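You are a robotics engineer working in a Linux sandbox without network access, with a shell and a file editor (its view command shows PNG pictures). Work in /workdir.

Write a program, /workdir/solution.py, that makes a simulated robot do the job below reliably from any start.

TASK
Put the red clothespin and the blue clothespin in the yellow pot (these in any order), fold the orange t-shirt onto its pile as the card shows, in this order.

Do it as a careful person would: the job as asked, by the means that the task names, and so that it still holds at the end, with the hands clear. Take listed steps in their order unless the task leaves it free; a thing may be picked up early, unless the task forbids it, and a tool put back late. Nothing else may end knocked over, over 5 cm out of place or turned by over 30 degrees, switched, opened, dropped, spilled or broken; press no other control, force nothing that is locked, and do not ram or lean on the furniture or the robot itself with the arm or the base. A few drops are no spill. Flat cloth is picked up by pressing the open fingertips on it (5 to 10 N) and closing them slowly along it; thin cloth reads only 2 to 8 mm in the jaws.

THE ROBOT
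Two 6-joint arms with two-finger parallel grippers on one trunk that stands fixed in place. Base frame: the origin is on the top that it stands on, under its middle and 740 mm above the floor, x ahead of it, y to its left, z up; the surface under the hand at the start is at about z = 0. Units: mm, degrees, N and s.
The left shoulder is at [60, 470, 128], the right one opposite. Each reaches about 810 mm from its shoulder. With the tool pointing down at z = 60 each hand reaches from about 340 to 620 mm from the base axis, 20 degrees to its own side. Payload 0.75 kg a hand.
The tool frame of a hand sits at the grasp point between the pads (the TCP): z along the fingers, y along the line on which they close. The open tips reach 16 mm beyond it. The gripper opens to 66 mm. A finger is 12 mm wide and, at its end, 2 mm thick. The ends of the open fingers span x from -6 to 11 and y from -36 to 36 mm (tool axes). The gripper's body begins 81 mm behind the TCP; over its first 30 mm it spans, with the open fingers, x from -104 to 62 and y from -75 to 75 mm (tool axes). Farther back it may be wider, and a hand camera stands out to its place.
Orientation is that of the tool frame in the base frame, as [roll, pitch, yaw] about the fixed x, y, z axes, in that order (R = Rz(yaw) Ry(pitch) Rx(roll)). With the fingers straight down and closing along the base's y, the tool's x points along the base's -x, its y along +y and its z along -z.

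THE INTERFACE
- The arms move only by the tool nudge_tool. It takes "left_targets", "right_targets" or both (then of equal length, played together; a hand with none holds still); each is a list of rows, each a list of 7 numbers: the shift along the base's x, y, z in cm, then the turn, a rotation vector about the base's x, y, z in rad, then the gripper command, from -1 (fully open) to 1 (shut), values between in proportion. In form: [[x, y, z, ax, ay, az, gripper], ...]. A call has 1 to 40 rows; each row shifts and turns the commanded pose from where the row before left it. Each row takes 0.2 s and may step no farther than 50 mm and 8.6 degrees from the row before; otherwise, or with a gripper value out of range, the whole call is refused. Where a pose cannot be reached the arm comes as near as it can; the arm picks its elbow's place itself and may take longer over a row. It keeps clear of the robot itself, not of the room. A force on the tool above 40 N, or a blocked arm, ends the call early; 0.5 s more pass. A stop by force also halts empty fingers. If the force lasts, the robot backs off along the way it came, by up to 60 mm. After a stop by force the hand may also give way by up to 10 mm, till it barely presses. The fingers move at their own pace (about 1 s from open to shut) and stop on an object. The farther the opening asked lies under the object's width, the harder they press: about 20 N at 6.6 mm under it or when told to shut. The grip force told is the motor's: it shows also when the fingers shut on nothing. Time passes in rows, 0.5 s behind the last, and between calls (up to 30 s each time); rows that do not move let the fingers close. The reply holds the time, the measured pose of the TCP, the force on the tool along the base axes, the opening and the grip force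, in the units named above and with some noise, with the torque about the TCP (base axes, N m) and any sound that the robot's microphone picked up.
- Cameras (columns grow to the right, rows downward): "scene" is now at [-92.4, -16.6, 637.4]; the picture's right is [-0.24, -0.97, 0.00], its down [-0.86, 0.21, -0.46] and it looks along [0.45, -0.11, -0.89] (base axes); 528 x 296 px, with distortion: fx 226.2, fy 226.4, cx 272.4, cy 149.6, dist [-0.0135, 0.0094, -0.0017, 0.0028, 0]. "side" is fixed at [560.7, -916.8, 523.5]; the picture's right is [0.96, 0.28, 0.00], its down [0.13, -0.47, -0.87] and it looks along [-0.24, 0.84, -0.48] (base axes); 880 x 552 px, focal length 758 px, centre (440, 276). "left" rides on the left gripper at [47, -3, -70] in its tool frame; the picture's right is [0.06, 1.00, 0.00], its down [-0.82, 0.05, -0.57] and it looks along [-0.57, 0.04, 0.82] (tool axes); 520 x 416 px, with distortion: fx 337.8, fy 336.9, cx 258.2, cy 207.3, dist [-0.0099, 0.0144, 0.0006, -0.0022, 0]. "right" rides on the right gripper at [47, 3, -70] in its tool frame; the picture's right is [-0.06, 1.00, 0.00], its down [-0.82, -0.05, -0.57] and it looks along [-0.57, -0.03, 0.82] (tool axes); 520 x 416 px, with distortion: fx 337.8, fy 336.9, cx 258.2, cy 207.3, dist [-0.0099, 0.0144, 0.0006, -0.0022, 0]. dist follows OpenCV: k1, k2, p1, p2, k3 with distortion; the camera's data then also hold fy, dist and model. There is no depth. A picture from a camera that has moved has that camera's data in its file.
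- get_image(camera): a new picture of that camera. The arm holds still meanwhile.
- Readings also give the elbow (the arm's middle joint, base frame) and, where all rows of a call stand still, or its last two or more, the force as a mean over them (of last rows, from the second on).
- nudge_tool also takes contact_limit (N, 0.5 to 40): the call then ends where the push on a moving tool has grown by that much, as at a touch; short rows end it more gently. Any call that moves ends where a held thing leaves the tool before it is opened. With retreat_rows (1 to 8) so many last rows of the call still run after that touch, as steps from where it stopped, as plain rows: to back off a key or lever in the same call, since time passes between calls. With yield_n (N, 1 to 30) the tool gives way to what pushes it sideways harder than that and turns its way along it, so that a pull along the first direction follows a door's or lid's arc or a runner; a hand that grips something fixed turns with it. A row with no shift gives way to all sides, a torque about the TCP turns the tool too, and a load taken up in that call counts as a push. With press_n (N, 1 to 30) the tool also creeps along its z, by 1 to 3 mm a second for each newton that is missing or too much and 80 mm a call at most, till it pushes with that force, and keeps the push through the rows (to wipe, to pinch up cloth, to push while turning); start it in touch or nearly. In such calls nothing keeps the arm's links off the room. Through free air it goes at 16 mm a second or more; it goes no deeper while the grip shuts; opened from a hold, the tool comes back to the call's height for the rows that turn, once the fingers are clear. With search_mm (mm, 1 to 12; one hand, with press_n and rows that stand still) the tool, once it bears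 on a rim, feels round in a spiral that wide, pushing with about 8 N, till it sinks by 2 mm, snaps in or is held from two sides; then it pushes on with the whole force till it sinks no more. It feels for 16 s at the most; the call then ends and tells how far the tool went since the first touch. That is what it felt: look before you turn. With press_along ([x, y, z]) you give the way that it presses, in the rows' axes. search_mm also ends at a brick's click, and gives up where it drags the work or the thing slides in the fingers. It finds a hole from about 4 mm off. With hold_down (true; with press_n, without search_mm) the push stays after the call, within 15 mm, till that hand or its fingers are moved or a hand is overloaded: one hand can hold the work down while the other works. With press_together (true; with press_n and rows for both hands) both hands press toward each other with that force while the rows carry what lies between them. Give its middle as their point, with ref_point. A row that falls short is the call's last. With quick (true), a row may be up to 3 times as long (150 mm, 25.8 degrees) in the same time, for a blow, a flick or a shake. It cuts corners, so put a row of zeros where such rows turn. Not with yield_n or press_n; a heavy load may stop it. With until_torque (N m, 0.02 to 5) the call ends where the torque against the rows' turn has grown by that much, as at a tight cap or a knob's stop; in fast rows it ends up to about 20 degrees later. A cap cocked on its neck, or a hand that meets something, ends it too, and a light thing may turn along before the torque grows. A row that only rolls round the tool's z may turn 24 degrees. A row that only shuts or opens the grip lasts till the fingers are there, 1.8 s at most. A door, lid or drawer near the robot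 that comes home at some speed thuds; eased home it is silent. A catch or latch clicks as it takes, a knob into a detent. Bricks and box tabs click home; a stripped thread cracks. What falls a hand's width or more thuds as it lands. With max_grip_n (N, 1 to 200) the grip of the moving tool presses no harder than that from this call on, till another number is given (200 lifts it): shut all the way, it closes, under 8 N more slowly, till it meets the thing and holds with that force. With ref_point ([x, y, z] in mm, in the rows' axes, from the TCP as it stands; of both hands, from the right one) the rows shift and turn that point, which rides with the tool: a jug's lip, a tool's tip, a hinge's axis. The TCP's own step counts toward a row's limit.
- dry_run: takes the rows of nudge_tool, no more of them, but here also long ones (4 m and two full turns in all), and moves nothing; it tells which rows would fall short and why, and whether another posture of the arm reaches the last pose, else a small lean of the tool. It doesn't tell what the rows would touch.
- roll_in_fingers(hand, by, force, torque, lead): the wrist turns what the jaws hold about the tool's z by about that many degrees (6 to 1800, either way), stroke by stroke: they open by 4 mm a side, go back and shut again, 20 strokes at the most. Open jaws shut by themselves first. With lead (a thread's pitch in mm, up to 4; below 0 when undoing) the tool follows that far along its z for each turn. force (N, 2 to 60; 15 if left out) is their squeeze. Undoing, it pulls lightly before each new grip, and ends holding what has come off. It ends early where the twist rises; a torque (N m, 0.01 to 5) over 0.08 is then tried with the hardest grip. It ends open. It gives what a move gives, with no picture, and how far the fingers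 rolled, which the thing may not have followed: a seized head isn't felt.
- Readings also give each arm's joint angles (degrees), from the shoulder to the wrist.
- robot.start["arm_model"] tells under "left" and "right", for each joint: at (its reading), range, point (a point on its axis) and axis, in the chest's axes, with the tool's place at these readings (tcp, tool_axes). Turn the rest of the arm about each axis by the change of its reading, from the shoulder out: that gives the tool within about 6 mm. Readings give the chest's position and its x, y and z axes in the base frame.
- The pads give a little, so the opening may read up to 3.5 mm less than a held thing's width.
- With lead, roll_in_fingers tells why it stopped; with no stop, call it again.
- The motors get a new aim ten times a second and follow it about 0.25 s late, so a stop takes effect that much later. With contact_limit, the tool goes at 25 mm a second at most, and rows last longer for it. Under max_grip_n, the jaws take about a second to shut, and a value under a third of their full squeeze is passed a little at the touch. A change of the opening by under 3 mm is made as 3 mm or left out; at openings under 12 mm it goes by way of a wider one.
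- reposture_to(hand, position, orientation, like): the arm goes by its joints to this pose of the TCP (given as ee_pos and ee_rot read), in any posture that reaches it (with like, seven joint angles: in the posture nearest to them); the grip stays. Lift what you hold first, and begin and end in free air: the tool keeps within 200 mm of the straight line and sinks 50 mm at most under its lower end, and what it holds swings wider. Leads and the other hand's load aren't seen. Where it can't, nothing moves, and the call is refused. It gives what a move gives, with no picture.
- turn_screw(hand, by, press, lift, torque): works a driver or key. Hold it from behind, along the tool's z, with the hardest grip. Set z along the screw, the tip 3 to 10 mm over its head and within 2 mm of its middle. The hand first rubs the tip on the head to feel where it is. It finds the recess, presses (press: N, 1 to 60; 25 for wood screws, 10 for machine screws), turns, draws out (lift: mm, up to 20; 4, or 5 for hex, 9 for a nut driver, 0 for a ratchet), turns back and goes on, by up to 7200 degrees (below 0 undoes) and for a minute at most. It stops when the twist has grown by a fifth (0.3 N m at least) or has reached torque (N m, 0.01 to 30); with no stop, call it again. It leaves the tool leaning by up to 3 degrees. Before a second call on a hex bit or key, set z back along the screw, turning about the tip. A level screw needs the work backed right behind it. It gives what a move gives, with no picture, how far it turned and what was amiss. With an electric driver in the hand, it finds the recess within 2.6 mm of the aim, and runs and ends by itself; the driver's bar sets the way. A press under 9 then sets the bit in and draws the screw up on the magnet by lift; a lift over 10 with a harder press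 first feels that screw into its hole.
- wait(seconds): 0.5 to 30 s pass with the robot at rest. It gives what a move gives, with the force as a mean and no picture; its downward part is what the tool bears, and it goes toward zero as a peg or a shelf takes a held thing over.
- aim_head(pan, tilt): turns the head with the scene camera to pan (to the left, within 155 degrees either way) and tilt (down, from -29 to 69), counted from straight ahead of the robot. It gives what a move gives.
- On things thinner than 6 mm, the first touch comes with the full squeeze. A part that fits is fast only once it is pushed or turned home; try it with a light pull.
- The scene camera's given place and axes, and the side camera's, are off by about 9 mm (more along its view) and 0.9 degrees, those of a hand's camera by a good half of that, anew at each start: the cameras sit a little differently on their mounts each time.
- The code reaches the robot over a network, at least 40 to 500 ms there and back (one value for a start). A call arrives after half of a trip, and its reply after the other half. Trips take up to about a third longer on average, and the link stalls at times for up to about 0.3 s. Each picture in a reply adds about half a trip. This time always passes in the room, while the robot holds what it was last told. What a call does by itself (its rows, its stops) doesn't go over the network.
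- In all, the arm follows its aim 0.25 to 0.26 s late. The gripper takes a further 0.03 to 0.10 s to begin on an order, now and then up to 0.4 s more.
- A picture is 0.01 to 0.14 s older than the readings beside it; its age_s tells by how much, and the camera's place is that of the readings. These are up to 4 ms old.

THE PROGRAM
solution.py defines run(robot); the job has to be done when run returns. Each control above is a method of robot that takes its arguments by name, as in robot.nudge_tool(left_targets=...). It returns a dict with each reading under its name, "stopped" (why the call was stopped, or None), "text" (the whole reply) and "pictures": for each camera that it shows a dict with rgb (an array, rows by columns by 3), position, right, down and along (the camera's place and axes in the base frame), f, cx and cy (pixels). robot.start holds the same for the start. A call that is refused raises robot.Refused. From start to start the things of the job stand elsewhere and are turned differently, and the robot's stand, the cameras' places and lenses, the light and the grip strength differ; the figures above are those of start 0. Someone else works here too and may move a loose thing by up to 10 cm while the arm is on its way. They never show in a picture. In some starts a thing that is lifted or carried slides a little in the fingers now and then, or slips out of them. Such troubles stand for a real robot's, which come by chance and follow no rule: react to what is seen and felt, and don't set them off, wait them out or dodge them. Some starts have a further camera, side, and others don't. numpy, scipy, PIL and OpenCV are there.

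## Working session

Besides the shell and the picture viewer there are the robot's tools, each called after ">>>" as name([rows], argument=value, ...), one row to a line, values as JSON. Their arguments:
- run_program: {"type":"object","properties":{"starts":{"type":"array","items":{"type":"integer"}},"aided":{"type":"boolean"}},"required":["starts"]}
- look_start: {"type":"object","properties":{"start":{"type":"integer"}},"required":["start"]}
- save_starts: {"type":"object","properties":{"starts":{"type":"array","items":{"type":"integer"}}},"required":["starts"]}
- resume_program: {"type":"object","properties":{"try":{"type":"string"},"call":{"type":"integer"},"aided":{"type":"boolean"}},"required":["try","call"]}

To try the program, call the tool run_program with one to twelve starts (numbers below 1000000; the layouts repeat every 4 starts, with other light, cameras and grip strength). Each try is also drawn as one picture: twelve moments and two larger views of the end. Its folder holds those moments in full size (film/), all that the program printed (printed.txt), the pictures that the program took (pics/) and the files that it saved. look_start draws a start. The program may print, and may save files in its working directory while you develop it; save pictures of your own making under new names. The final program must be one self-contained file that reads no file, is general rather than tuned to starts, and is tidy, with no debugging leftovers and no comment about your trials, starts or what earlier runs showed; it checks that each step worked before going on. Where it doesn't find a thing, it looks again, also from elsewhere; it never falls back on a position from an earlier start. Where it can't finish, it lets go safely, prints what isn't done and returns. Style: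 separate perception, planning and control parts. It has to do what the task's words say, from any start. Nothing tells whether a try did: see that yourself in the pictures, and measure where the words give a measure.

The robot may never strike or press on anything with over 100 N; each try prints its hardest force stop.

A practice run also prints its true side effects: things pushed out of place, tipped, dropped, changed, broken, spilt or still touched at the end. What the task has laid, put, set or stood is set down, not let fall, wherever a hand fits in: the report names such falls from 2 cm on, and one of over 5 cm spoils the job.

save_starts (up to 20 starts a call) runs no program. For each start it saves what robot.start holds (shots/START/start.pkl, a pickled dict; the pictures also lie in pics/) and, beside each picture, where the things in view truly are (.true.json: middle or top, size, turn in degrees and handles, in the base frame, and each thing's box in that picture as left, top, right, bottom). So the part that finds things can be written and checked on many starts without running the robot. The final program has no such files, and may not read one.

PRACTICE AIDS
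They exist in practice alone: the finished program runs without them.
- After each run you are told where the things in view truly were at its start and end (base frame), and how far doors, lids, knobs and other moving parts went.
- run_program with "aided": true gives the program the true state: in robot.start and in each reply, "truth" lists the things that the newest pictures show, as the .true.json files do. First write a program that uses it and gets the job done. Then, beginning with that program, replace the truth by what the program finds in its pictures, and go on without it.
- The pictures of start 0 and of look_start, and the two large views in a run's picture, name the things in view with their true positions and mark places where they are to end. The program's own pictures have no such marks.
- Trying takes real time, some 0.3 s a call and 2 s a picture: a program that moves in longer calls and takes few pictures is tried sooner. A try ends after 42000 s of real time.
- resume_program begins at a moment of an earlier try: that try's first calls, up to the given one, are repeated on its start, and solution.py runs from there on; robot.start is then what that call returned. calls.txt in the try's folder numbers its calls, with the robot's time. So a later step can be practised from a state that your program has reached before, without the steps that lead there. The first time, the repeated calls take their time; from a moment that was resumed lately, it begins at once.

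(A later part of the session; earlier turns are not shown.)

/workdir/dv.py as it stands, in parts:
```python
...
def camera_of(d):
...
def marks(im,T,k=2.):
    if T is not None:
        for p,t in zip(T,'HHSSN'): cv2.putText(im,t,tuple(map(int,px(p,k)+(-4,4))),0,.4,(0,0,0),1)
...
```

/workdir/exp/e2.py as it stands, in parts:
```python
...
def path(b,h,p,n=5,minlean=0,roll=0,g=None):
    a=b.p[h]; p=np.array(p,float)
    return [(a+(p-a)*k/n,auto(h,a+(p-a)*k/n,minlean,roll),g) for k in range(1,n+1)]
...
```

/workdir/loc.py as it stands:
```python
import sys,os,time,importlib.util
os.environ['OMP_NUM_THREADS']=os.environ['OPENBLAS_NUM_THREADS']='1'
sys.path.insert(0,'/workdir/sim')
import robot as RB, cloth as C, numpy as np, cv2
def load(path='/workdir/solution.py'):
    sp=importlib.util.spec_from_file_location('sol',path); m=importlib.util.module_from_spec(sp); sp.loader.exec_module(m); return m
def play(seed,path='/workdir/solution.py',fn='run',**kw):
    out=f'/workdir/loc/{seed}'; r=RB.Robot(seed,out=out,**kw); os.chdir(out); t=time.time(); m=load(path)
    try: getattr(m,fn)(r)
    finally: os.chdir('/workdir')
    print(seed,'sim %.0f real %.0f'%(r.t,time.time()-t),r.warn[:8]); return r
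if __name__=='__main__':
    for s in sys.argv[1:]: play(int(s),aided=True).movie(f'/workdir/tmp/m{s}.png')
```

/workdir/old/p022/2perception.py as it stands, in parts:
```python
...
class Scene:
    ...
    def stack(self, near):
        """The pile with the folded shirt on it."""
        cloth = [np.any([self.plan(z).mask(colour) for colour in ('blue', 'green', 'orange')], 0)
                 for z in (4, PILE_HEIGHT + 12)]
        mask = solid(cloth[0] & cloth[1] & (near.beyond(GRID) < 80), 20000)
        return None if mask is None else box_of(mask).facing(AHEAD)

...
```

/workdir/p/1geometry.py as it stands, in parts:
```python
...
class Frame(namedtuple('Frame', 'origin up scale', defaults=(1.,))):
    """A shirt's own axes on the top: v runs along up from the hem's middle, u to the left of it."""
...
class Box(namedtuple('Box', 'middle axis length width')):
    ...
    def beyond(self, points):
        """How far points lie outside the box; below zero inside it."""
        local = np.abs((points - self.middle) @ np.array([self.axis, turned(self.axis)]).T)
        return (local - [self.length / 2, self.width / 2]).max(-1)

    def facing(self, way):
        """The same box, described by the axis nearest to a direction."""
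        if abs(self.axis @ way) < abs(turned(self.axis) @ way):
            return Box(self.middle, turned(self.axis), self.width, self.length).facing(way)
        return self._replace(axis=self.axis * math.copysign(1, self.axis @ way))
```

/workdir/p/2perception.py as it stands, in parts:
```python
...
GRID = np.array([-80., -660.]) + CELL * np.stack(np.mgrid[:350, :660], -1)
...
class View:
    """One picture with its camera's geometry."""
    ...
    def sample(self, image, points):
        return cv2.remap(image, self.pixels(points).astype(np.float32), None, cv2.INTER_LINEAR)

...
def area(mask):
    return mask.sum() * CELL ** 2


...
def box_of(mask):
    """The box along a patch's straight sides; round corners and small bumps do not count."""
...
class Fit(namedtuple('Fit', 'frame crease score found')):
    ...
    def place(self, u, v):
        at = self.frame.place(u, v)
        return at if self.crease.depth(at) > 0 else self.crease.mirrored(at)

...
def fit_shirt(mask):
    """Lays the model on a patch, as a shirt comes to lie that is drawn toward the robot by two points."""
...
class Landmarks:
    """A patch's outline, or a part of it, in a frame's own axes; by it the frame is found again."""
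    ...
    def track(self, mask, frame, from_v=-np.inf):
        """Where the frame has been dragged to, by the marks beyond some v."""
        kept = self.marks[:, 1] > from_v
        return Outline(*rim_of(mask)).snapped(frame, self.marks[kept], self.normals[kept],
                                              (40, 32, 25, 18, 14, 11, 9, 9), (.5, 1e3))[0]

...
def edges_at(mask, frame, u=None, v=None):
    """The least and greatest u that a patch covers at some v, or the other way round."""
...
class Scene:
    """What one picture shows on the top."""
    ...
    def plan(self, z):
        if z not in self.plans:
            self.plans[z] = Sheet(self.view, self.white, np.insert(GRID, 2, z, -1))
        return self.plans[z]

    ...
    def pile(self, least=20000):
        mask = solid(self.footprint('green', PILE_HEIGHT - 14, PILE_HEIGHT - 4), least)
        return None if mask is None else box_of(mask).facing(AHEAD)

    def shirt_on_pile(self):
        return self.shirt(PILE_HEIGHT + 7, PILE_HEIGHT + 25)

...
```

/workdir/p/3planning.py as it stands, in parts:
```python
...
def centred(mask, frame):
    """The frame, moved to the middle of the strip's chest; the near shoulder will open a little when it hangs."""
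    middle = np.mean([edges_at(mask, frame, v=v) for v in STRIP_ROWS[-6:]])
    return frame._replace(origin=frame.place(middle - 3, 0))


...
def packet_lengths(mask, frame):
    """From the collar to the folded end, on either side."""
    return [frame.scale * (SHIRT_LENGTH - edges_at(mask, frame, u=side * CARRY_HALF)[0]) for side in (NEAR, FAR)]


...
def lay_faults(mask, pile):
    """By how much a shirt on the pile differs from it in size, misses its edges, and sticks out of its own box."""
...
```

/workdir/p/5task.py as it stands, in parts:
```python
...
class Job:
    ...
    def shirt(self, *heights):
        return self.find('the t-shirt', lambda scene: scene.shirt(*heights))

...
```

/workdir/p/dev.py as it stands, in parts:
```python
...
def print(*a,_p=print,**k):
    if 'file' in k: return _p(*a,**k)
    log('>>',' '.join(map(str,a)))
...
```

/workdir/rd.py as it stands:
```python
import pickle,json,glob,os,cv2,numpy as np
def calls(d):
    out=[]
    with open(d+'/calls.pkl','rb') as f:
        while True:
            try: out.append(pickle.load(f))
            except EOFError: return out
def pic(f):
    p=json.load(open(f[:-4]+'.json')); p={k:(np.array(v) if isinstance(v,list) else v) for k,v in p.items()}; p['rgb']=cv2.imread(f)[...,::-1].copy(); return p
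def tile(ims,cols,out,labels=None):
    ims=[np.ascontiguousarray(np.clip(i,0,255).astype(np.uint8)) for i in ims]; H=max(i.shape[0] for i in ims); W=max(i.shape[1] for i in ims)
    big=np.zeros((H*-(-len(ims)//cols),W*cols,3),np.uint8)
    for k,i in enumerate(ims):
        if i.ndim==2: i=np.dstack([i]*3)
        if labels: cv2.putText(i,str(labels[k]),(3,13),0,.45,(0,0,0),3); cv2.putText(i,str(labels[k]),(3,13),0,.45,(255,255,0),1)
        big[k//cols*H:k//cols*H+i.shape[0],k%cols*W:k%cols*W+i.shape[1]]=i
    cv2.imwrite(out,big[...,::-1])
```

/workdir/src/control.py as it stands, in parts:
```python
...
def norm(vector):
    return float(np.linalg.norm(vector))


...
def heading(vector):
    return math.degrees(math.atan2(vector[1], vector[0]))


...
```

```bash
cd /workdir; cat tmp/f1.py; ./py tmp/f1.py 035; cat p/4control.py
```

```text
# final-build runs: pictures of the lays at the dock (nominal camera), found by looking for orange at pile height near the dock
from dv import *
run=sys.argv[1]; ims=[];lab=[];k=.9
for d in sorted(glob.glob(f'runs/{run}_start*'),key=lambda s:int(s.split('start')[1])):
    st=d.split('start')[1]
    if sys.argv[2:] and st not in sys.argv[2:]: continue
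    F=[f for f in sorted(glob.glob(d+'/pics/*_scene.png'),key=lambda s:int(os.path.basename(s).split('_')[0]))][5:]
    prev=None; pile=None
    for f in F:
        s=Scene(View(pic(f)),480.); m=s.shirt_on_pile(); p=s.pile()
        if p is not None and p.middle[1]<260 and abs(p.length-210)<15: pile=p; prev=None
        if m is None or pile is None or p is not None: continue
        b=box_of(m).facing(pile.axis); 
        dark=s.plan(60).value<.35
        if area(m)>30000 and norm(b.middle-pile.middle)<40 and area(dark&(b.beyond(GRID)<60))<1500 and prev is None:
            prev=f; rim=rim_of(m)[0]; loc=Frame(b.middle,b.axis).local(rim); P=Frame(pile.middle,pile.axis).local(rim)
            print(st,os.path.basename(f),'faults',np.round(lay_faults(m,pile)),'out L/R/end/collar',np.round([loc[:,0].max()-b.width/2,-loc[:,0].min()-b.width/2,loc[:,1].max()-b.length/2,-loc[:,1].min()-b.length/2]),'box %.0fx%.0f'%(b.length,b.width),'ext',np.ptp(loc,axis=0).round(),'pile frame',P.max(0).round(),P.min(0).round(),'turn %.1f'%(heading(b.axis)-heading(pile.axis)))
            a,c=np.mgrid[150:-150:-k,130:-130:-k]; Q=pile.middle+a[...,None]*pile.axis+c[...,None]*turned(pile.axis)
            im=np.ascontiguousarray(np.clip(s.view.sample(s.view.rgb,np.insert(Q,2,58,-1))/s.white*215,0,255).astype(np.uint8))
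            q=lambda p:np.round((np.array([130,150])-Frame(pile.middle,pile.axis).local(p))/k).astype('i4')
            cv2.polylines(im,[q(rim)],True,(0,0,255),1); cv2.polylines(im,[q(b.corners())],True,(0,0,0),1); ims.append(im); lab.append(st+' '+os.path.basename(f)[:3])
tile(ims,6,'tmp/a.png',lab)
96 189_scene.png faults [ 3.  7. 10.] out L/R/end/collar [ 3. 10.  2.  9.] box 218x181 ext [193. 229.] pile frame [ 92. 110.] [-100. -122.] turn -1.7
97 261_scene.png faults [17. 11.  9.] out L/R/end/collar [2. 2. 9. 5.] box 206x165 ext [169. 221.] pile frame [ 82. 115.] [ -88. -110.] turn 2.1
98 198_scene.png faults [13.  7. 16.] out L/R/end/collar [ 2. 16.  2.  9.] box 213x187 ext [206. 224.] pile frame [101. 117.] [-101. -114.] turn -3.8
98 362_scene.png faults [23. 13. 16.] out L/R/end/collar [ 1. 16.  4.  6.] box 217x199 ext [217. 227.] pile frame [105. 119.] [-108. -120.] turn -6.2
99 217_scene.png faults [ 9. 13. 11.] out L/R/end/collar [ 5.  9.  4. 11.] box 211x163 ext [177. 226.] pile frame [ 80. 107.] [ -97. -121.] turn 0.7
100 183_scene.png faults [10. 10.  9.] out L/R/end/collar [6. 4. 4. 9.] box 202x163 ext [174. 215.] pile frame [ 86. 101.] [ -89. -114.] turn 1.1
101 193_scene.png faults [ 6. 13. 15.] out L/R/end/collar [ 3. 15.  3. 10.] box 213x175 ext [193. 226.] pile frame [ 88. 111.] [-107. -113.] turn 1.4
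101 358_scene.png faults [20. 12.  6.] out L/R/end/collar [3. 3. 5. 6.] box 233x169 ext [175. 244.] pile frame [ 84. 122.] [ -93. -127.] turn 2.3
102 201_scene.png faults [18.  9. 20.] out L/R/end/collar [ 2. 20.  4.  6.] box 227x191 ext [214. 237.] pile frame [105. 119.] [-105. -124.] turn -5.1
102 350_scene.png faults [ 4.  8. 13.] out L/R/end/collar [ 3. 13.  5.  7.] box 218x183 ext [199. 230.] pile frame [102. 123.] [ -94. -111.] turn -2.7
103 213_scene.png faults [12. 10. 11.] out L/R/end/collar [ 2. 11.  3.  5.] box 228x169 ext [183. 236.] pile frame [ 84. 118.] [-101. -120.] turn 1.7
104 182_scene.png faults [ 4.  5. 10.] out L/R/end/collar [ 3. 10.  2.  6.] box 216x175 ext [188. 224.] pile frame [ 91. 109.] [ -96. -116.] turn -1.9
105 183_scene.png faults [ 4. 12.  8.] out L/R/end/collar [1. 3. 2. 8.] box 202x172 ext [176. 212.] pile frame [ 82. 109.] [-102. -113.] turn 5.1
106 203_scene.png faults [12. 10.  9.] out L/R/end/collar [5. 9. 7. 4.] box 227x180 ext [194. 239.] pile frame [103. 124.] [ -90. -116.] turn -1.9
107 189_scene.png faults [ 9. 10. 10.] out L/R/end/collar [ 3. 10.  4.  9.] box 222x168 ext [182. 235.] pile frame [ 86. 112.] [ -96. -122.] turn 1.0
# ================================================================ control

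ROW_TIME = .2
SAG = .02       # by how much a hand hangs below its command, for each millimetre of reach
MIRROR = np.diag([1., -1., 1.])


class Arms:
    """Both arms and the head; keeps track of the commanded poses."""

    def __init__(self, robot):
        self.robot = robot
        self.reading = robot.start
        self.axes = np.eye(3)
        self.names = {'left': 'left', 'right': 'right', 'scene': 'scene'}
        self.aim = {hand: Pose(self.at(hand), self.turn(hand), OPENING) for hand in HANDS}
        self.misses = 0     # pinches in a row that came up empty

    def mirror(self):
        """Swaps left and right in all that is read and commanded from now on."""
        self.axes = MIRROR @ self.axes
        self.names.update(left=self.names['right'], right=self.names['left'])
        self.aim = {OTHER[hand]: Pose(MIRROR @ at, MIRROR @ turn @ MIRROR, gap)
                    for hand, (at, turn, gap) in self.aim.items()}

    def time(self):
        return self.reading['time_s']

    def turn(self, hand):
        angles = self.reading[self.names[hand] + '_ee_rot']
        return self.axes @ Rotation.from_euler('xyz', angles, degrees=True).as_matrix() @ self.axes

    def at(self, hand):
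        return self.axes @ self.reading[self.names[hand] + '_ee_pos'] + TIP * self.turn(hand)[:, 2]

    def gap(self, hand):
        return self.reading[self.names[hand] + '_finger_gap']

    def holds(self, hand, least=EMPTY):
        return self.aim[hand].gap == 0 and self.gap(hand) > least

    def held(self):
        return {hand: self.aim[hand]._replace(at=self.at(hand)) for hand in HANDS}

    def call(self, name, **arguments):
        try:
            reply = getattr(self.robot, name)(**arguments)
        except self.robot.Refused as refusal:
            raise Trouble(f'{name} was refused: {refusal}')
        if 'left_ee_pos' in reply:
            self.reading = reply
        return reply

    def picture(self, camera):
        picture = self.call('get_image', camera=self.names[camera])['pictures'][self.names[camera]]
        return {**picture, **{name: self.axes @ picture[name] for name in ('position', 'right', 'down', 'along')}}

    def aim_head(self, pan=0, tilt=60):
        self.call('aim_head', pan=pan * float(self.axes[1, 1]), tilt=tilt)

    @staticmethod
    def leg(starts, goals, speed, spin):
        """The poses, one row apart, by which the hands reach their goals together."""
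        def between(start, goal, part):
            return Pose(start.at + (goal.at - start.at) * part,
                        spun(twist_between(start.turn, goal.turn) * part) @ start.turn, goal.gap)

        def rows(olds, news):
            most = 1e-3
            for hand in goals:
                old, new = olds[hand], news[hand]
                step = new.at - old.at - TIP * (new.turn - old.turn)[:, 2]
                most = max(most, norm(step) / speed, math.degrees(norm(twist_between(old.turn, new.turn))) / spin)
            return most / ROW_TIME

        fine = 3 * math.ceil(rows(starts, goals))
        path = [starts]
        for part in np.arange(1, fine + 1) / fine:
            poses = {hand: between(starts[hand], goals[hand], part) for hand in goals}
            path.append({hand: unwound(hand, path[-1][hand], pose._replace(turn=reaching(hand, pose.at, pose.turn)))
                         for hand, pose in poses.items()})
        spent = np.cumsum([0] + [rows(old, new) for old, new in zip(path, path[1:])])
        count = math.ceil(spent[-1])
        places = np.interp(np.arange(1, count + 1) / count, spent / spent[-1], range(fine + 1))
        return [{hand: between(path[index][hand], path[index + 1][hand], place - index) for hand in goals}
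                for place, index in zip(places, np.minimum(places.astype(int), fine - 1))]

    def move(self, ways, speed=240., spin=42., **options):
        """Moves through lists of poses, in which a None keeps that value; raises if it is cut short."""
        if speed > 240 or spin > 42:
            options['quick'] = True
        poses = [{hand: self.aim[hand] for hand in ways}]
        for index in range(max(map(len, ways.values()))):
            goals = {hand: Pose(*(old if new is None else new for old, new in
                                  zip(poses[-1][hand], way[index] if index < len(way) else Pose())))
                     for hand, way in ways.items()}
            poses += self.leg(poses[-1], goals, speed, spin)
        for first in range(1, len(poses), 40):
            self.play(poses[first:first + 40], options)

    def play(self, poses, options):
        targets = {}
        for hand in poses[0]:
            track = [self.aim[hand]] + [pose[hand] for pose in poses]
            targets[self.names[hand] + '_targets'] = [
                [*(self.axes @ (new.at - old.at - TIP * (new.turn - old.turn)[:, 2]) / 10).tolist(),
                 *twist_between(self.axes @ old.turn, self.axes @ new.turn).tolist(),
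                 float(np.clip(1 - 2 * new.gap / OPENING, -1, 1))]
                for old, new in zip(track, track[1:])]
        try:
            reply = self.call('nudge_tool', **targets, **options)
        except Trouble:
            reply = self.call('wait', seconds=.5)       # a call that is broken off may have been played all the same
            if any(norm(self.at(hand) - pose.at) > max(norm(self.at(hand) - self.aim[hand].at), 25)
                   for hand, pose in poses[-1].items()):
                raise
        fault = reply['stopped'] or ('a pose was out of reach' if 'out of reach' in reply['text'] else None)
        for hand, pose in poses[-1].items():
            self.aim[hand] = Pose(self.at(hand), self.turn(hand), pose.gap) if fault or 'press_n' in options else pose
        if fault:
            raise Trouble(fault)

    def settle(self, goals, within=3.):
        """Takes out what the soft joints leave between the fingertips and their goals."""
        misses = {hand: goal - self.at(hand) for hand, goal in goals.items()}
        ways = {hand: [Pose(self.aim[hand].at + np.clip(miss, -25, 25))]
                for hand, miss in misses.items() if np.abs(miss).max() > within}
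        if ways:
            self.move(ways)

    def park(self, hands=HANDS):
        """Opens the fingers, rises clear of the top's things and goes out of sight."""
        ways = {}
        for hand in hands:
            at = self.aim[hand].at
            pulled_in = 60 if norm(at - SHOULDER[hand]) > 560 else 0
            ways[hand] = [Pose(point(at[:2] - pulled_in * outward(hand, at), max(at[2], 140))), parked(hand)]
        self.move(ways, speed=300, spin=70, max_grip_n=200)

    def try_pinch(self, grasps, tries):
        """Presses the open fingertips on cloth and shuts them; tries again where they get too little."""
        press = {'press_n': 7., 'press_along': [0, 0, -1]}
        for attempt in range(tries):
            if attempt:
                self.move({hand: [Pose(gap=grasp.gap - 10)] for hand, grasp in grasps.items()})
            self.move({hand: [stance(hand, grasp.at, z, grasp.yaw, grasp.lean, grasp.gap)
                              for z in (grasp.height + (40 if attempt else 110), grasp.height + 30, grasp.height)]
                       for hand, grasp in grasps.items()}, spin=60)
            self.settle({hand: point(grasp.at, grasp.height) for hand, grasp in grasps.items()})
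            for _ in range(3):
                self.move({hand: [Pose()] * 5 for hand in grasps}, **press)
                if all(self.at(hand)[2] < grasp.height - 10 for hand, grasp in grasps.items()):
                    break
            self.move({hand: [Pose(gap=0)] for hand in grasps}, **press)
            grasps = {hand: grasp._replace(at=grasp.at + grasp.deeper, gap=min(grasp.gap + 10, OPENING),
                                           firm=max(grasp.firm - 1.2, FIRM))
                      for hand, grasp in grasps.items() if not self.holds(hand, grasp.firm)}
            if not grasps:
                return True
            press['press_n'] += 1.5
        return False

    def pinch(self, grasps):
        self.misses = 0 if self.try_pinch(grasps, 3) else self.misses + 1
        if self.misses:
            raise Trouble('the fingers found no cloth')

    def grab(self, hand, grasp):
        """Takes the upper folds of a heap; where it is too low for that, pinches it."""
        self.move({hand: [stance(hand, grasp.at, grasp.height + z, grasp.yaw, gap=grasp.gap) for z in (130, 0)]
                         + [Pose(gap=0)]}, spin=60)
        if not self.holds(hand, FIRM):
            self.pinch({hand: grasp._replace(height=grasp.height - 22)})

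    def carry(self, ways, **options):
        self.move(ways, **options)
        if not all(map(self.holds, ways)):
            raise Trouble('what was held slipped out')

    def let_go(self, hands, gap=30., aside=np.zeros(3)):
        """Opens a little, draws the fingers out from the cloth and parks."""
        self.move({hand: [Pose(gap=gap), Pose(self.aim[hand].at + aside),
                          Pose(self.aim[hand].at + aside + 25 * UP - 70 * self.aim[hand].turn[:, 2])] for hand in hands})
        self.park(hands)

    def set_down(self, y):
        """Lays what the hands still hold on the top, around a y."""
        holding = [hand for hand in HANDS if self.holds(hand)]
        idle = [hand for hand in HANDS if hand not in holding]
        if idle:
            self.let_go(idle, OPENING)
        if holding:
            ways = {}
            for hand in holding:
                xy = np.array([220., y + (90. if len(holding) == 2 else 30.) * SIDE[hand]])
                yaw = heading(outward(hand, xy))
                ways[hand] = [Pose(self.aim[hand].at + 60 * UP), stance(hand, xy, 130, yaw), stance(hand, xy, 40, yaw)]
            self.move(ways, speed=180)
            self.let_go(holding)

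    def feel_top(self, hand):
        """Lets the fingertips sink till they rest on the top; returns the height that they read there."""
        for _ in range(6):
            before = self.at(hand)[2]
            self.move({hand: [Pose()] * 6}, press_n=7., press_along=[0, 0, -1])
            height = self.at(hand)[2]
            if height < -4 or before - 2 < height < 16:
                return max(height, -2.)
        raise Trouble('the fingers do not get down to the top')

    def push(self, hand, touches, clearance):
        """Slides a thing along the top with the open fingers' ends, leaned so that they meet it low down."""
        def pose(touch, back, height):
            at, inward = touch
            return stance(hand, at - back * inward, height, yaw + wrap(heading(inward) - yaw, 180), 32 * inward, OPENING)

        (first, inward), last = touches[0], touches[-1]
        yaw = yaw_for(hand, first, turned(inward))
        self.move({hand: [pose(touches[0], 45, height) for height in (140, 20)]}, spin=60)
        z = self.feel_top(hand) + clearance + SAG * norm(first - SHOULDER[hand][:2])
        self.move({hand: [pose(touches[0], 45, z + 8), pose(touches[0], 25, z)] + [pose(touch, 0, z) for touch in touches]},
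                  speed=105)
        self.move({hand: [pose(last, 25, z + 8), pose(last, 40, 150)]})
        self.park([hand])

    def set_pin(self, hand, spot, height):
        """Lowers a held pin to the height at which it was gripped, and lets go."""
        self.settle({hand: point(spot, 62)}, 1.5)
        self.carry({hand: [Pose(self.aim[hand].at + (height + 12 - self.at(hand)[2]) * UP)]}, speed=100)
        self.settle({hand: point(spot, height + 6)}, 2)
        self.move({hand: [Pose(gap=self.gap(hand) + 9), Pose(self.aim[hand].at + 80 * UP)]})
        self.park([hand])
```

View /workdir/tmp/a.png

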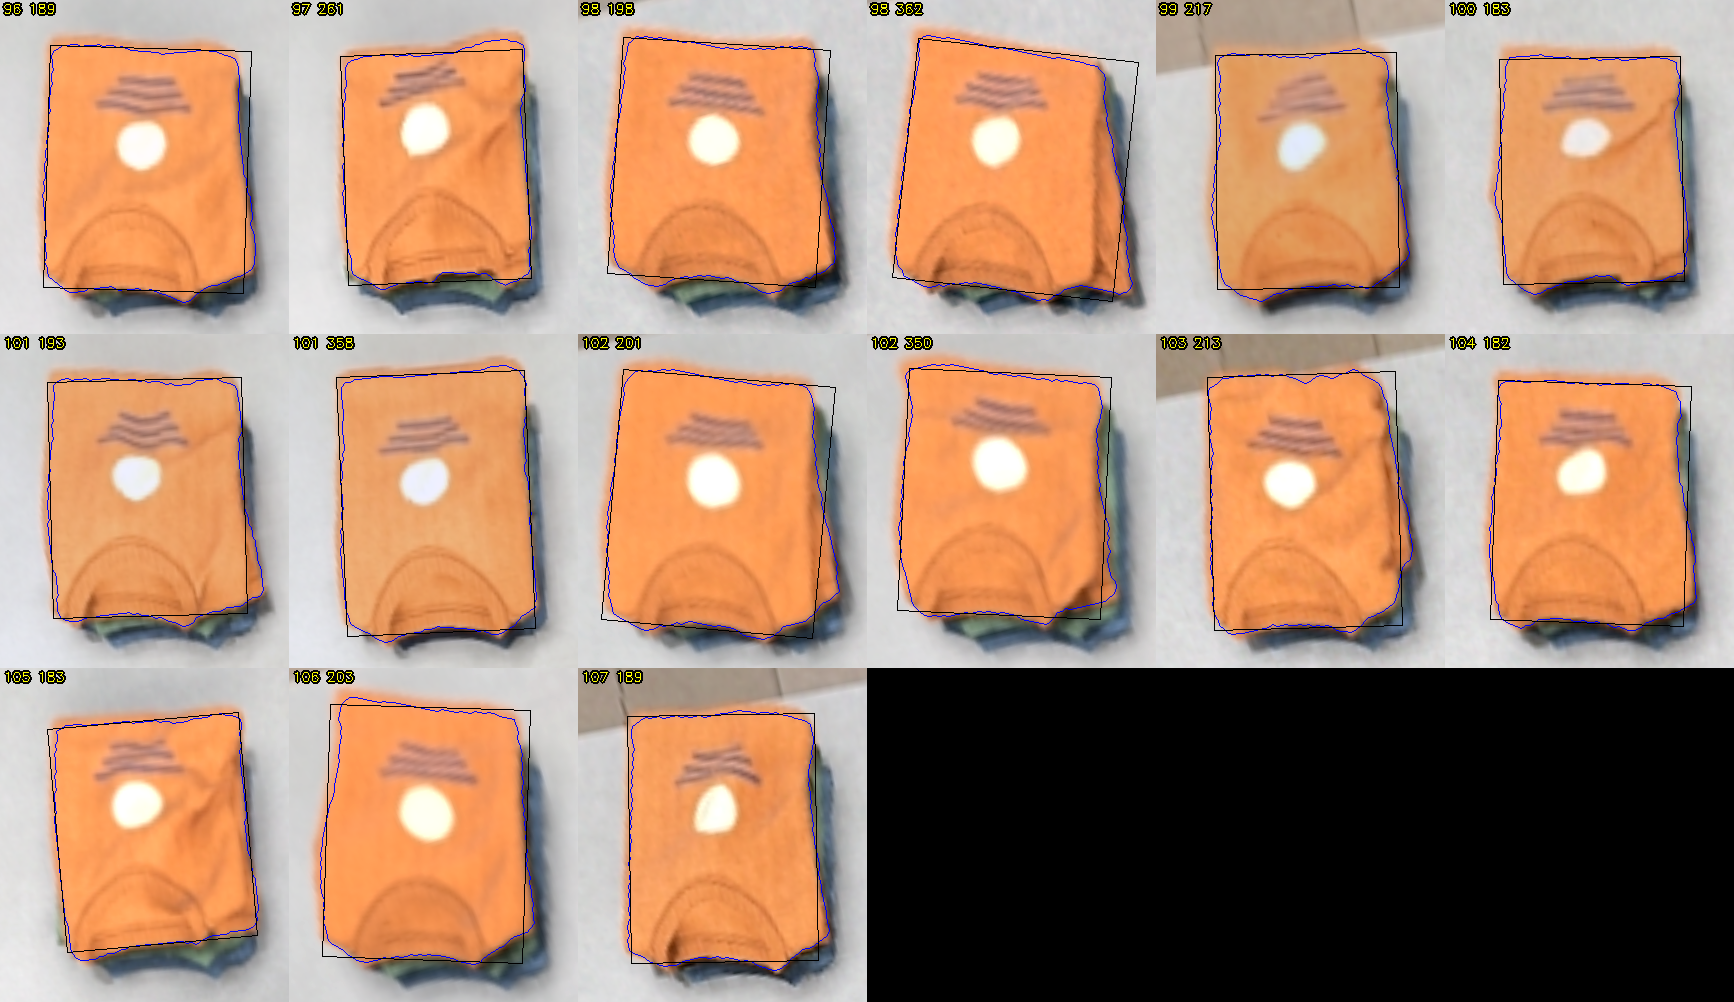

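```bash
cd /workdir; cat tmp/f3.py; echo ----; cat tmp/f2.py; echo ----; cat tmp/t7.py; echo; cat dv.py | head -40; ls runs | grep -E "^03[4-6]" | tr '\n' ' '
```

```text
# strip edges before, and edges on the pile relative to the chest print, for every lay
from dv import *
num=lambda f:int(os.path.basename(f).split('_')[0])
def camera(d):
    return camera_of(d) if os.path.exists(d+'/log.txt') else ()
rows=[]; ims=[]; lab=[]
for d in sorted(glob.glob('runs/03[4-9]_start*'),key=lambda s:(s[5:8],int(s.split('start')[1]))):
    st=int(d.split('start')[1]); cam=camera(d)
    F=sorted(glob.glob(d+'/pics/*_scene.png'),key=num)[5:]; pile=None; done=True; hist=[]
    for f in F:
        s=Scene(View(pic(f),*cam),480.); m=s.shirt_on_pile(); p=s.pile(); hist.append((f,s))
        if p is not None and p.middle[1]<260 and abs(p.length-210)<15: pile=p; done=False
        if m is None or pile is None or p is not None or done: continue
        b=box_of(m).facing(pile.axis); dark=s.plan(60).value<.35
        if not(area(m)>30000 and norm(b.middle-pile.middle)<40 and area(dark&(b.beyond(GRID)<60))<1500): continue
        done=True
        disc=patches(grown(m,-10)&(s.plan(62).saturation<.25)&(s.plan(62).value>.8))[0]; c=GRID[disc].mean(0)
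        rim=rim_of(m)[0]; fr=Frame(c,pile.axis); end=np.mean([edges_at(m,fr,u=u)[1] for u in(-48,48)])
        rs=np.linspace(-65,end-20,8); E=np.array([edges_at(m,fr,v=v) for v in rs]); L=np.polyfit(rs,E[:,1],1)
        fr=Frame(c,compass(heading(pile.axis))); 
        # the strip: the last picture with a long narrow shirt
        for i in range(len(hist)-1,0,-1):
            k=hist[i][1].shirt(2,12)
            if k is not None and np.ptp(GRID[k][:,1])>380 and np.ptp(GRID[k][:,0])<260: break
        near=hist[i-2][1].shirt(2,12); fit=fit_shirt(near); marks=Landmarks(near,fit.frame,lasting_part); g=marks.track(k,fit.frame)
        S=np.array([edges_at(k,g,v=v) for v in (50,130,205,280,350)])
        pk=hist[i+1][1].shirt(2,12); g2=marks.track(pk,g,308); Pk=np.array([edges_at(pk,g2,v=v) for v in (230,280,330,370)])
        print(d[5:8],'%3d L%d %3d'%(st,st%4,num(f)),'strip near',S[:,0].round().astype(int),'far',S[:,1].round().astype(int),'| pkt',Pk[:,0].round().astype(int),Pk[:,1].round().astype(int),'| right',E[::-2,0].round().astype(int),E[0,0].round(),'left',E[::-2,1].round().astype(int),E[0,1].round(),'w',(E[-1,1]-E[-1,0]).round(),(E[0,1]-E[0,0]).round(),'out %.0f'%lay_faults(m,pile)[2])
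        a,cc=np.mgrid[125:-125:-1.2,-10:450:1.2]; Q=g.place(np.stack([a,cc],-1).reshape(-1,2)).reshape(*a.shape,2); sc=hist[i][1]
        ims.append(np.ascontiguousarray(np.clip(sc.view.sample(sc.view.rgb,np.insert(Q,2,8,-1))/sc.white*215,0,255).astype(np.uint8))); lab.append('%d:%d out %.0f'%(st,num(f),lay_faults(m,pile)[2]))
tile(ims,5,'tmp/a.png',lab)
----
# the scene pictures before a lay, from above
from dv import *
import dv
run=sys.argv[1]; ims=[];lab=[];k=1.9
for a in sys.argv[2:]:
    st,n=a.split(':'); d=f'runs/{run}_start{st}'
    F=[f for f in sorted(glob.glob(d+'/pics/*_scene.png'),key=lambda s:int(os.path.basename(s).split('_')[0])) if int(os.path.basename(f).split('_')[0])<=int(n)]
    print(a,[os.path.basename(f)[:3] for f in F[-17:]])
    S=[Scene(View(pic(f)),480.) for f in F[-17:]]
    for f,s in zip(F[-17:],S): ims.append(top(s,8,2.6)); lab.append(st+' '+os.path.basename(f)[:3])
tile(ims,9,'tmp/a.png',lab)
----
# replays fold_up on recorded pictures
from dv import *
import loc
m=loc.load('/workdir/solution.py')
for st in (86,87,88,89,91,92,93,94,95):
    d=f'runs/034_start{st}'; L=open(d+'/log.txt').read().splitlines(); C={c[0]:c for c in calls(d)}
    n0=[int(l.split()[0][1:]) for l in L if ' wrinkles ' in l]; n1=[int(l.split()[0][1:]) for l in L if ' packet ' in l][0]; n0=max(n for n in n0 if n<n1)
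    seq=[c for c in sorted(picmap(d)) if n0<=c<=n1 and 'scene' in picmap(d)[c]]; cur=[None]
    class A:
        def held(s):
            r=[c for k,c in sorted(C.items()) if k<=cur[0] and 'left_ee_pos' in c[4]][-1][4]; o={}
            for h in HANDS:
                R=Rotation.from_euler('xyz',r[h+'_ee_rot'],degrees=True).as_matrix(); o[h]=m.Pose(np.array(r[h+'_ee_pos'])+16*R[:,2],R,0)
            return o
        def pinch(s,g): pass
    j=object.__new__(m.Job); j.arms=A(); j.camera=camera_of(d); j.pile=m.Box(np.zeros(2),AHEAD,210,175); it=iter(seq)
    def look():
        cur[0]=next(it); s=m.Scene(m.View(pic(picmap(d)[cur[0]]),*j.camera)); j.edge=s.edge; return s
    j.look=look; j.spread=lambda:m.fit_shirt(j.shirt(4)[1]).frame; out=[]
    def fold(f): out.append({h[0]:e.round().tolist() for h,e in f.ends.items()}); return j.shirt(2,12)[1]
    j.fold=fold; ce,he=m.centred,m.collar_hand_error
    m.centred=lambda k,f:(out.append('c%.0f'%f.local(ce(k,f).origin)[0]),ce(k,f))[1]; m.collar_hand_error=lambda f,h:(out.append('e%.1f'%he(f,h)),he(f,h))[1]
    try: marks,fr=j.fold_up(); print(st,out,len(marks.marks))
    except Exception as e: print(st,repr(e),out)
    m.centred,m.collar_hand_error=ce,he

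import sys,re; sys.path.insert(0,'/workdir')
from rd import *
exec(''.join(open(f'/workdir/p/{n}.py').read() for n in ('1geometry','2perception','3planning')))
def camera_of(d):
    if os.path.exists(d+'/cam.pkl'): return pickle.load(open(d+'/cam.pkl','rb'))
    C={c[0]:c for c in calls(d)}; n1=int([l for l in open(d+'/log.txt') if ' camera ' in l][0].split()[0][1:])
    sc=[(n,s) for n,s in picmap(d).items() if n<=n1]; tips=[];px=[]
    for n,s in sc[1:]:
        r=[c for k,c in sorted(C.items()) if k<=n and 'left_ee_pos' in c[4]][-1][4]; v=View(pic(s))
        for h in HANDS:
            R=Rotation.from_euler('xyz',r[h+'_ee_rot'],degrees=True).as_matrix(); at=np.array(r[h+'_ee_pos'])+16*R[:,2]
            if r[h+'_finger_gap']<25 and at[2]<130:
                p=find_fingertips(v,at,R)
                if p is not None: tips.append(at); px.append(p)
    cam=fit_camera(pic(sc[0][1]),np.array(tips),np.array(px)); pickle.dump(cam,open(d+'/cam.pkl','wb')); return cam
_M={}
def picmap(d):
    if d not in _M:
        g=[c[0] for c in calls(d) if c[2]=='get_image']; f=[s for s in sorted(glob.glob(d+'/pics/*.png'),key=lambda s:int(os.path.basename(s).split('_')[0])) if not os.path.basename(s).startswith('000')]
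        _M[d]=dict(zip(g,f[len(f)-len(g):]))
    return _M[d]
def scene(d,n,edge=None): return Scene(View(pic(picmap(d)[n]),*camera_of(d)),edge)
X0,X1,Y0,Y1=540,-10,310,-310
def top(s,z=4,k=2.):
    G=np.stack(np.mgrid[X0:X1:-k,Y0:Y1:-k],-1).astype(float); im=s.view.sample(s.view.rgb,np.insert(G,2,z,-1))
    return np.ascontiguousarray(np.clip(im/s.white*215,0,255).astype(np.uint8))
def px(p,k=2.): return np.round((np.array([X0,Y0])-np.asarray(p)[...,:2])/k)[...,::-1].astype('i4')
def fitlines(d):
    for l in open(d+'/log.txt'):
        w=l.split()
        if w[3]=='fit':
            m=re.search(r'T(\S+)',l); yield int(w[0][1:]),(np.array(eval(m[1])) if m else None),l
def marks(im,T,k=2.):
    if T is not None:
        for p,t in zip(T,'HHSSN'): cv2.putText(im,t,tuple(map(int,px(p,k)+(-4,4))),0,.4,(0,0,0),1)
def choose(m,F,s):
    g=side_grasps(m,F,s.edge)
    if g: return 'side',g
    if area(m)<HEAP_AREA: return 'heap',{}
    g=corner_grasp(m,F,s.edge)
034_start84 034_start85 034_start86 034_start87 034_start88 034_start89 034_start90 034_start91 034_start92 034_start93 034_start94 034_start95 035_start100 035_start101 035_start102 035_start103 035_start104 035_start105 035_start106 035_start107 035_start96 035_start97 035_start98 035_start99 036_start102 
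```

```bash
cd /workdir; cat > tmp/f4.py <<'EOF'
# folded end's skew before the lift against the splay on the pile
from dv import *
num=lambda f:int(os.path.basename(f).split('_')[0])
ims=[]; lab=[]; R=[]
for d in sorted(glob.glob('runs/03[457-9]_start*'),key=lambda s:(s[5:8],int(s.split('start')[1]))):
    st=int(d.split('start')[1]); cam=camera_of(d) if os.path.exists(d+'/log.txt') else ()
    F=sorted(glob.glob(d+'/pics/*_scene.png'),key=num)[5:]; pile=None; done=True; hist=[]
    for f in F:
        s=Scene(View(pic(f),*cam),480.); m=s.shirt_on_pile(); p=s.pile(); hist.append((f,s))
        if p is not None and p.middle[1]<260 and abs(p.length-210)<15: pile=p; done=False
        if m is None or pile is None or p is not None or done: continue
        b=box_of(m).facing(pile.axis); dark=s.plan(60).value<.35
        if not(area(m)>30000 and norm(b.middle-pile.middle)<40 and area(dark&(b.beyond(GRID)<60))<1500): continue
        done=True
        fr=Frame(pile.middle,pile.axis); rs=np.linspace(-75,75,11); E=np.array([edges_at(m,fr,v=v) for v in rs])
        sl=np.degrees(np.polyfit(rs,E,1)[0]); us=np.linspace(-55,55,9); en=np.degrees(np.polyfit(us,[edges_at(m,fr,u=u)[1] for u in us],1)[0])
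        for i in range(len(hist)-1,0,-1):
            k=hist[i][1].shirt(2,12)
            if k is not None and np.ptp(GRID[k][:,1])>380 and np.ptp(GRID[k][:,0])<260: break
        near=hist[i-2][1].shirt(2,12); fit=fit_shirt(near); marks=Landmarks(near,fit.frame,lasting_part); g=centred(k,marks.track(k,fit.frame)); marks=Landmarks(k,g,lasting_part)
        hem=[edges_at(k,g,u=u)[0] for u in(-50,45)]; hc=np.mean(edges_at(k,g,v=25))
        pk=hist[i+1][1].shirt(4,16); g2=marks.track(pk,g,308); L=packet_lengths(pk,g2); mid=np.mean(edges_at(pk,g2,v=240))
        print(d[5:8],'%3d L%d %3d'%(st,st%4,num(f)),'hem near/far',np.round(hem),'hemc %4.0f'%hc,'len near/far',np.round(L),'d %4.0f'%(L[0]-L[1]),'mid %3.0f'%mid,'head %4.0f'%heading(g2.up),'| right %5.1f left %5.1f end %5.1f taper %5.1f'%(sl[0],sl[1],en,sl[0]-sl[1]),'out %.0f'%lay_faults(m,pile)[2])
        R.append((L[0]-L[1],hc,mid,hem[0]-hem[1],sl[0],sl[1],en,sl[0]-sl[1],lay_faults(m,pile)[2]))
        a,cc=np.mgrid[125:-125:-.9,170:450:.9]; Q=g2.place(np.stack([a,cc],-1).reshape(-1,2)).reshape(*a.shape,2); sc=hist[i+1][1]
        ims.append(np.ascontiguousarray(np.clip(sc.view.sample(sc.view.rgb,np.insert(Q,2,16,-1))/sc.white*215,0,255).astype(np.uint8))); lab.append('%d:%d out %.0f'%(st,num(f),lay_faults(m,pile)[2]))
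np.set_printoptions(linewidth=200,suppress=True,precision=2); print('d hemc mid hemskew right left end taper out'); print(np.corrcoef(np.array(R).T)); print(np.mean(R,0))
tile(ims,6,'tmp/a.png',lab)
EOF
./py tmp/f4.py
```

```text
034  86 L2 261 hem near/far [-0. -5.] hemc   -6 len near/far [195. 201.] d   -7 mid   7 head  -87 | right  13.9 left   1.7 end  -0.9 taper  12.2 out 12
034  87 L3 252 hem near/far [ 1. -2.] hemc    0 len near/far [207. 209.] d   -2 mid   7 head  -95 | right   4.1 left  -4.0 end  -3.8 taper   8.2 out 8
034  88 L0 240 hem near/far [ 2. -1.] hemc   -1 len near/far [208. 210.] d   -3 mid   7 head  -91 | right   9.7 left  -3.3 end   1.8 taper  13.0 out 15
034  89 L1 270 hem near/far [ 3. -4.] hemc   -1 len near/far [207. 203.] d    4 mid   8 head  -96 | right   4.7 left  -5.3 end   5.7 taper  10.0 out 8
034  92 L0 253 hem near/far [ 3. -1.] hemc    2 len near/far [202. 208.] d   -6 mid   6 head  -89 | right   6.6 left  -1.6 end  -3.9 taper   8.2 out 4
034  93 L1 253 hem near/far [0. 1.] hemc    6 len near/far [208. 206.] d    2 mid  12 head  -94 | right   3.6 left  -0.6 end   2.3 taper   4.1 out 11
034  94 L2 238 hem near/far [ 2. -6.] hemc  -10 len near/far [208. 211.] d   -3 mid  10 head  -90 | right  15.1 left   1.6 end  -0.8 taper  13.5 out 14
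034  95 L3 261 hem near/far [ 1. -1.] hemc   -5 len near/far [209. 207.] d    1 mid  11 head  -88 | right  13.2 left   1.3 end   1.9 taper  11.9 out 11
035  96 L0 189 hem near/far [-1. -3.] hemc   -1 len near/far [204. 202.] d    2 mid  13 head  -91 | right   6.5 left  -2.0 end   3.8 taper   8.5 out 10
035  97 L1 261 hem near/far [-1.  4.] hemc    4 len near/far [193. 192.] d    1 mid  12 head  -92 | right   3.2 left   0.7 end  -7.4 taper   2.5 out 9
035  98 L2 198 hem near/far [ 2. -4.] hemc   -7 len near/far [200. 203.] d   -3 mid   6 head  -90 | right   6.6 left  -3.6 end   4.9 taper  10.2 out 16
035  98 L2 362 hem near/far [ 1. -3.] hemc   -3 len near/far [195. 200.] d   -5 mid   5 head  -87 | right   8.9 left  -6.7 end  10.7 taper  15.6 out 16
035  99 L3 217 hem near/far [-1. -3.] hemc   -9 len near/far [196. 196.] d   -0 mid   9 head  -87 | right   8.3 left  -2.4 end  -2.6 taper  10.7 out 11
035 100 L0 183 hem near/far [ 1. -1.] hemc   -3 len near/far [186. 188.] d   -2 mid  10 head  -90 | right   4.2 left  -0.8 end   1.6 taper   5.0 out 9
035 101 L1 193 hem near/far [-0.  0.] hemc   -2 len near/far [207. 202.] d    5 mid  11 head  -94 | right   8.6 left   0.7 end   1.9 taper   7.9 out 15
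035 101 L1 358 hem near/far [ 0. -1.] hemc   -1 len near/far [213. 213.] d    1 mid   9 head  -92 | right   3.8 left  -0.4 end  -4.8 taper   4.2 out 6
035 102 L2 201 hem near/far [ 1. -4.] hemc   -2 len near/far [202. 209.] d   -7 mid   5 head  -89 | right   9.5 left  -4.1 end   8.3 taper  13.6 out 20
035 102 L2 350 hem near/far [-2. -9.] hemc   -3 len near/far [205. 208.] d   -3 mid   6 head  -88 | right   5.8 left  -1.9 end   8.2 taper   7.8 out 13
035 103 L3 213 hem near/far [ 2. -4.] hemc   -2 len near/far [204. 204.] d   -0 mid   9 head  -88 | right   5.9 left   0.4 end  -1.5 taper   5.6 out 11
035 104 L0 182 hem near/far [-1. -1.] hemc   -2 len near/far [199. 198.] d    1 mid  12 head  -90 | right   6.9 left  -3.4 end   1.6 taper  10.3 out 10
035 105 L1 183 hem near/far [-3.  4.] hemc    1 len near/far [196. 197.] d   -1 mid  11 head  -93 | right   6.3 left   3.4 end  -3.2 taper   2.8 out 8
035 106 L2 203 hem near/far [-2. -3.] hemc   -5 len near/far [200. 211.] d  -11 mid  10 head  -86 | right   4.2 left  -6.0 end   6.3 taper  10.2 out 9
035 107 L3 189 hem near/far [ 3. -3.] hemc   -4 len near/far [201. 198.] d    2 mid   6 head  -91 | right   5.8 left  -1.4 end  -2.5 taper   7.3 out 10
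d hemc mid hemskew right left end taper out
[[ 1.    0.28  0.48 -0.28 -0.21  0.33 -0.3  -0.43 -0.19]
 [ 0.28  1.    0.24 -0.54 -0.6   0.05 -0.17 -0.58 -0.32]
 [ 0.48  0.24  1.   -0.65 -0.15  0.42 -0.3  -0.45 -0.33]
 [-0.28 -0.54 -0.65  1.    0.35 -0.36  0.42  0.58  0.29]
 [-0.21 -0.6  -0.15  0.35  1.    0.28  0.13  0.71  0.47]
 [ 0.33  0.05  0.42 -0.36  0.28  1.   -0.61 -0.48 -0.18]
 [-0.3  -0.17 -0.3   0.42  0.13 -0.61  1.    0.57  0.6 ]
 [-0.43 -0.58 -0.45  0.58  0.71 -0.48  0.57  1.    0.57]
 [-0.19 -0.32 -0.33  0.29  0.47 -0.18  0.6   0.57  1.  ]]
[-1.52 -2.26  8.78  2.76  7.19 -1.64  1.2   8.83 11.24]
```

```bash
cd /workdir; ls old; ls runs/034_start86 runs/035_start98; for d in old/p034 old/p033; do [ -d $d ] && diff $d/3planning.py p/3planning.py; done | head -150
```

```text
p022
p024
p028
p029
p030
p034
p035
solution035.py
src_ctx4
runs/034_start86:
calls.pkl
calls.txt
cam.pkl
film
film.png
log.txt
pics
printed.txt
solution.py

runs/035_start98:
calls.txt
film
film.png
pics
printed.txt
solution.py
205,206c205,211
<     tip, inward = tip_of(mask, lambda points: points @ out - 1e3 * (np.linalg.norm(points - corner, axis=1) > within))
<     if fit.score < SURE_FIT or norm(tip - corner) > within or flat and fit.overlap(143 * side, 16) > -15:
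---
>     places = [corner] + [fit.place(110 * side, 0)] * int(fit.crease.depth(corner) > 150)     # a far corner may lag
> 
>     def astray(points):
>         return np.min([np.linalg.norm(points - at, axis=-1) for at in places], 0) > within
> 
>     tip, inward = tip_of(mask, lambda points: points @ out - 1e3 * astray(points))
>     if fit.score < SURE_FIT or astray(tip) or flat and fit.overlap(143 * side, 16) > -15:
287c292
< HEM_HALF = 63.          # the hem ends beneath and spreads on the way, so it is made narrower
---
> HEM_HALF = {NEAR: 74., FAR: 61.}    # the hem ends beneath and spreads on the way, so it is made narrower
289c294,295
< HEM_FROM, HEM_TO = 22., 340.        # the v at which the hem is taken and laid down
---
> HEM_FROM, HEM_TO = 22., {NEAR: 344., FAR: 350.}     # the v at which the hem is taken and laid down
> SLEEVE_HOLD = -162.     # the u at which the collar hand holds the flat shirt
298c304
<     return side * np.interp(v, (20, 350), (HEM_HALF, CHEST_HALF))
---
>     return side * np.interp(v, (20, 350), (HEM_HALF[side], CHEST_HALF))
307c313,324
< def side_fold(frame, held, side):
---
> def centred(mask, frame):
>     """The frame, moved to the middle of the strip's chest; the near shoulder will open a little when it hangs."""
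>     middle = np.mean([edges_at(mask, frame, v=v) for v in STRIP_ROWS[-6:]])
>     return frame._replace(origin=frame.place(middle - 3, 0))
> 
> 
> def collar_hand_error(frame, held):
>     """How much farther along u the collar hand is than it reads, judged by its hold on the flat shirt."""
>     return np.clip(.3 * (SLEEVE_HOLD - frame.local(held[COLLAR_HAND].at[:2])[0]), -7, 7)
> 
> 
> def side_fold(frame, held, side, error):
311a329
>     ends[COLLAR_HAND] -= 2 * error * frame.across
324c342
<         ends[hand] = frame.place(edges[side] + shift - 9 * side, HEM_TO)
---
>         ends[hand] = frame.place(edges[side] + shift - 9 * side, HEM_TO[side])
408,412c426,436
< def drawing_miss(mask, pile, hand, goal, at):
<     """How far a hand's part of the folded end lies short of where it should be, and how far the hand is too low."""
<     end = edges_at(mask, Frame(pile.middle, pile.axis), u=SIDE[hand] * (CARRY_HALF - 14))[1]
<     short = (goal[:2] - pile.middle) @ pile.axis + END_LEAD - end
<     return np.clip(point(short * pile.axis, max(goal[2] - at[2], 0)), -25, 25)
---
> def drawing_misses(mask, frame, goals, held):
>     """How each hand has to shift for the drawn shirt to be as far on as planned, and along the pile's middle."""
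>     end = np.mean([edges_at(mask, frame, u=side * (CARRY_HALF - 14))[1] for side in (NEAR, FAR)])
>     rows = np.linspace(-85, end - 25, 10)
>     middles = [np.mean(edges_at(mask, frame, v=v)) for v in rows]
>     front, back = np.polyval(np.polyfit(rows, middles, 1), (end, rows[0]))
>     short = frame.local(goals['left'].at[:2])[1] + END_LEAD - end
>     skew = (held['left'].at - held['right'].at)[:2] @ frame.up / 2
>     steer = np.clip(skew - .4 * (back - 3), -5, 5) - skew
>     return {hand: np.clip(point(frame.way(-front, short + SIDE[hand] * steer), max(goal.at[2] - held[hand].at[2], 0)), -25, 25)
>             for hand, goal in goals.items()}
```

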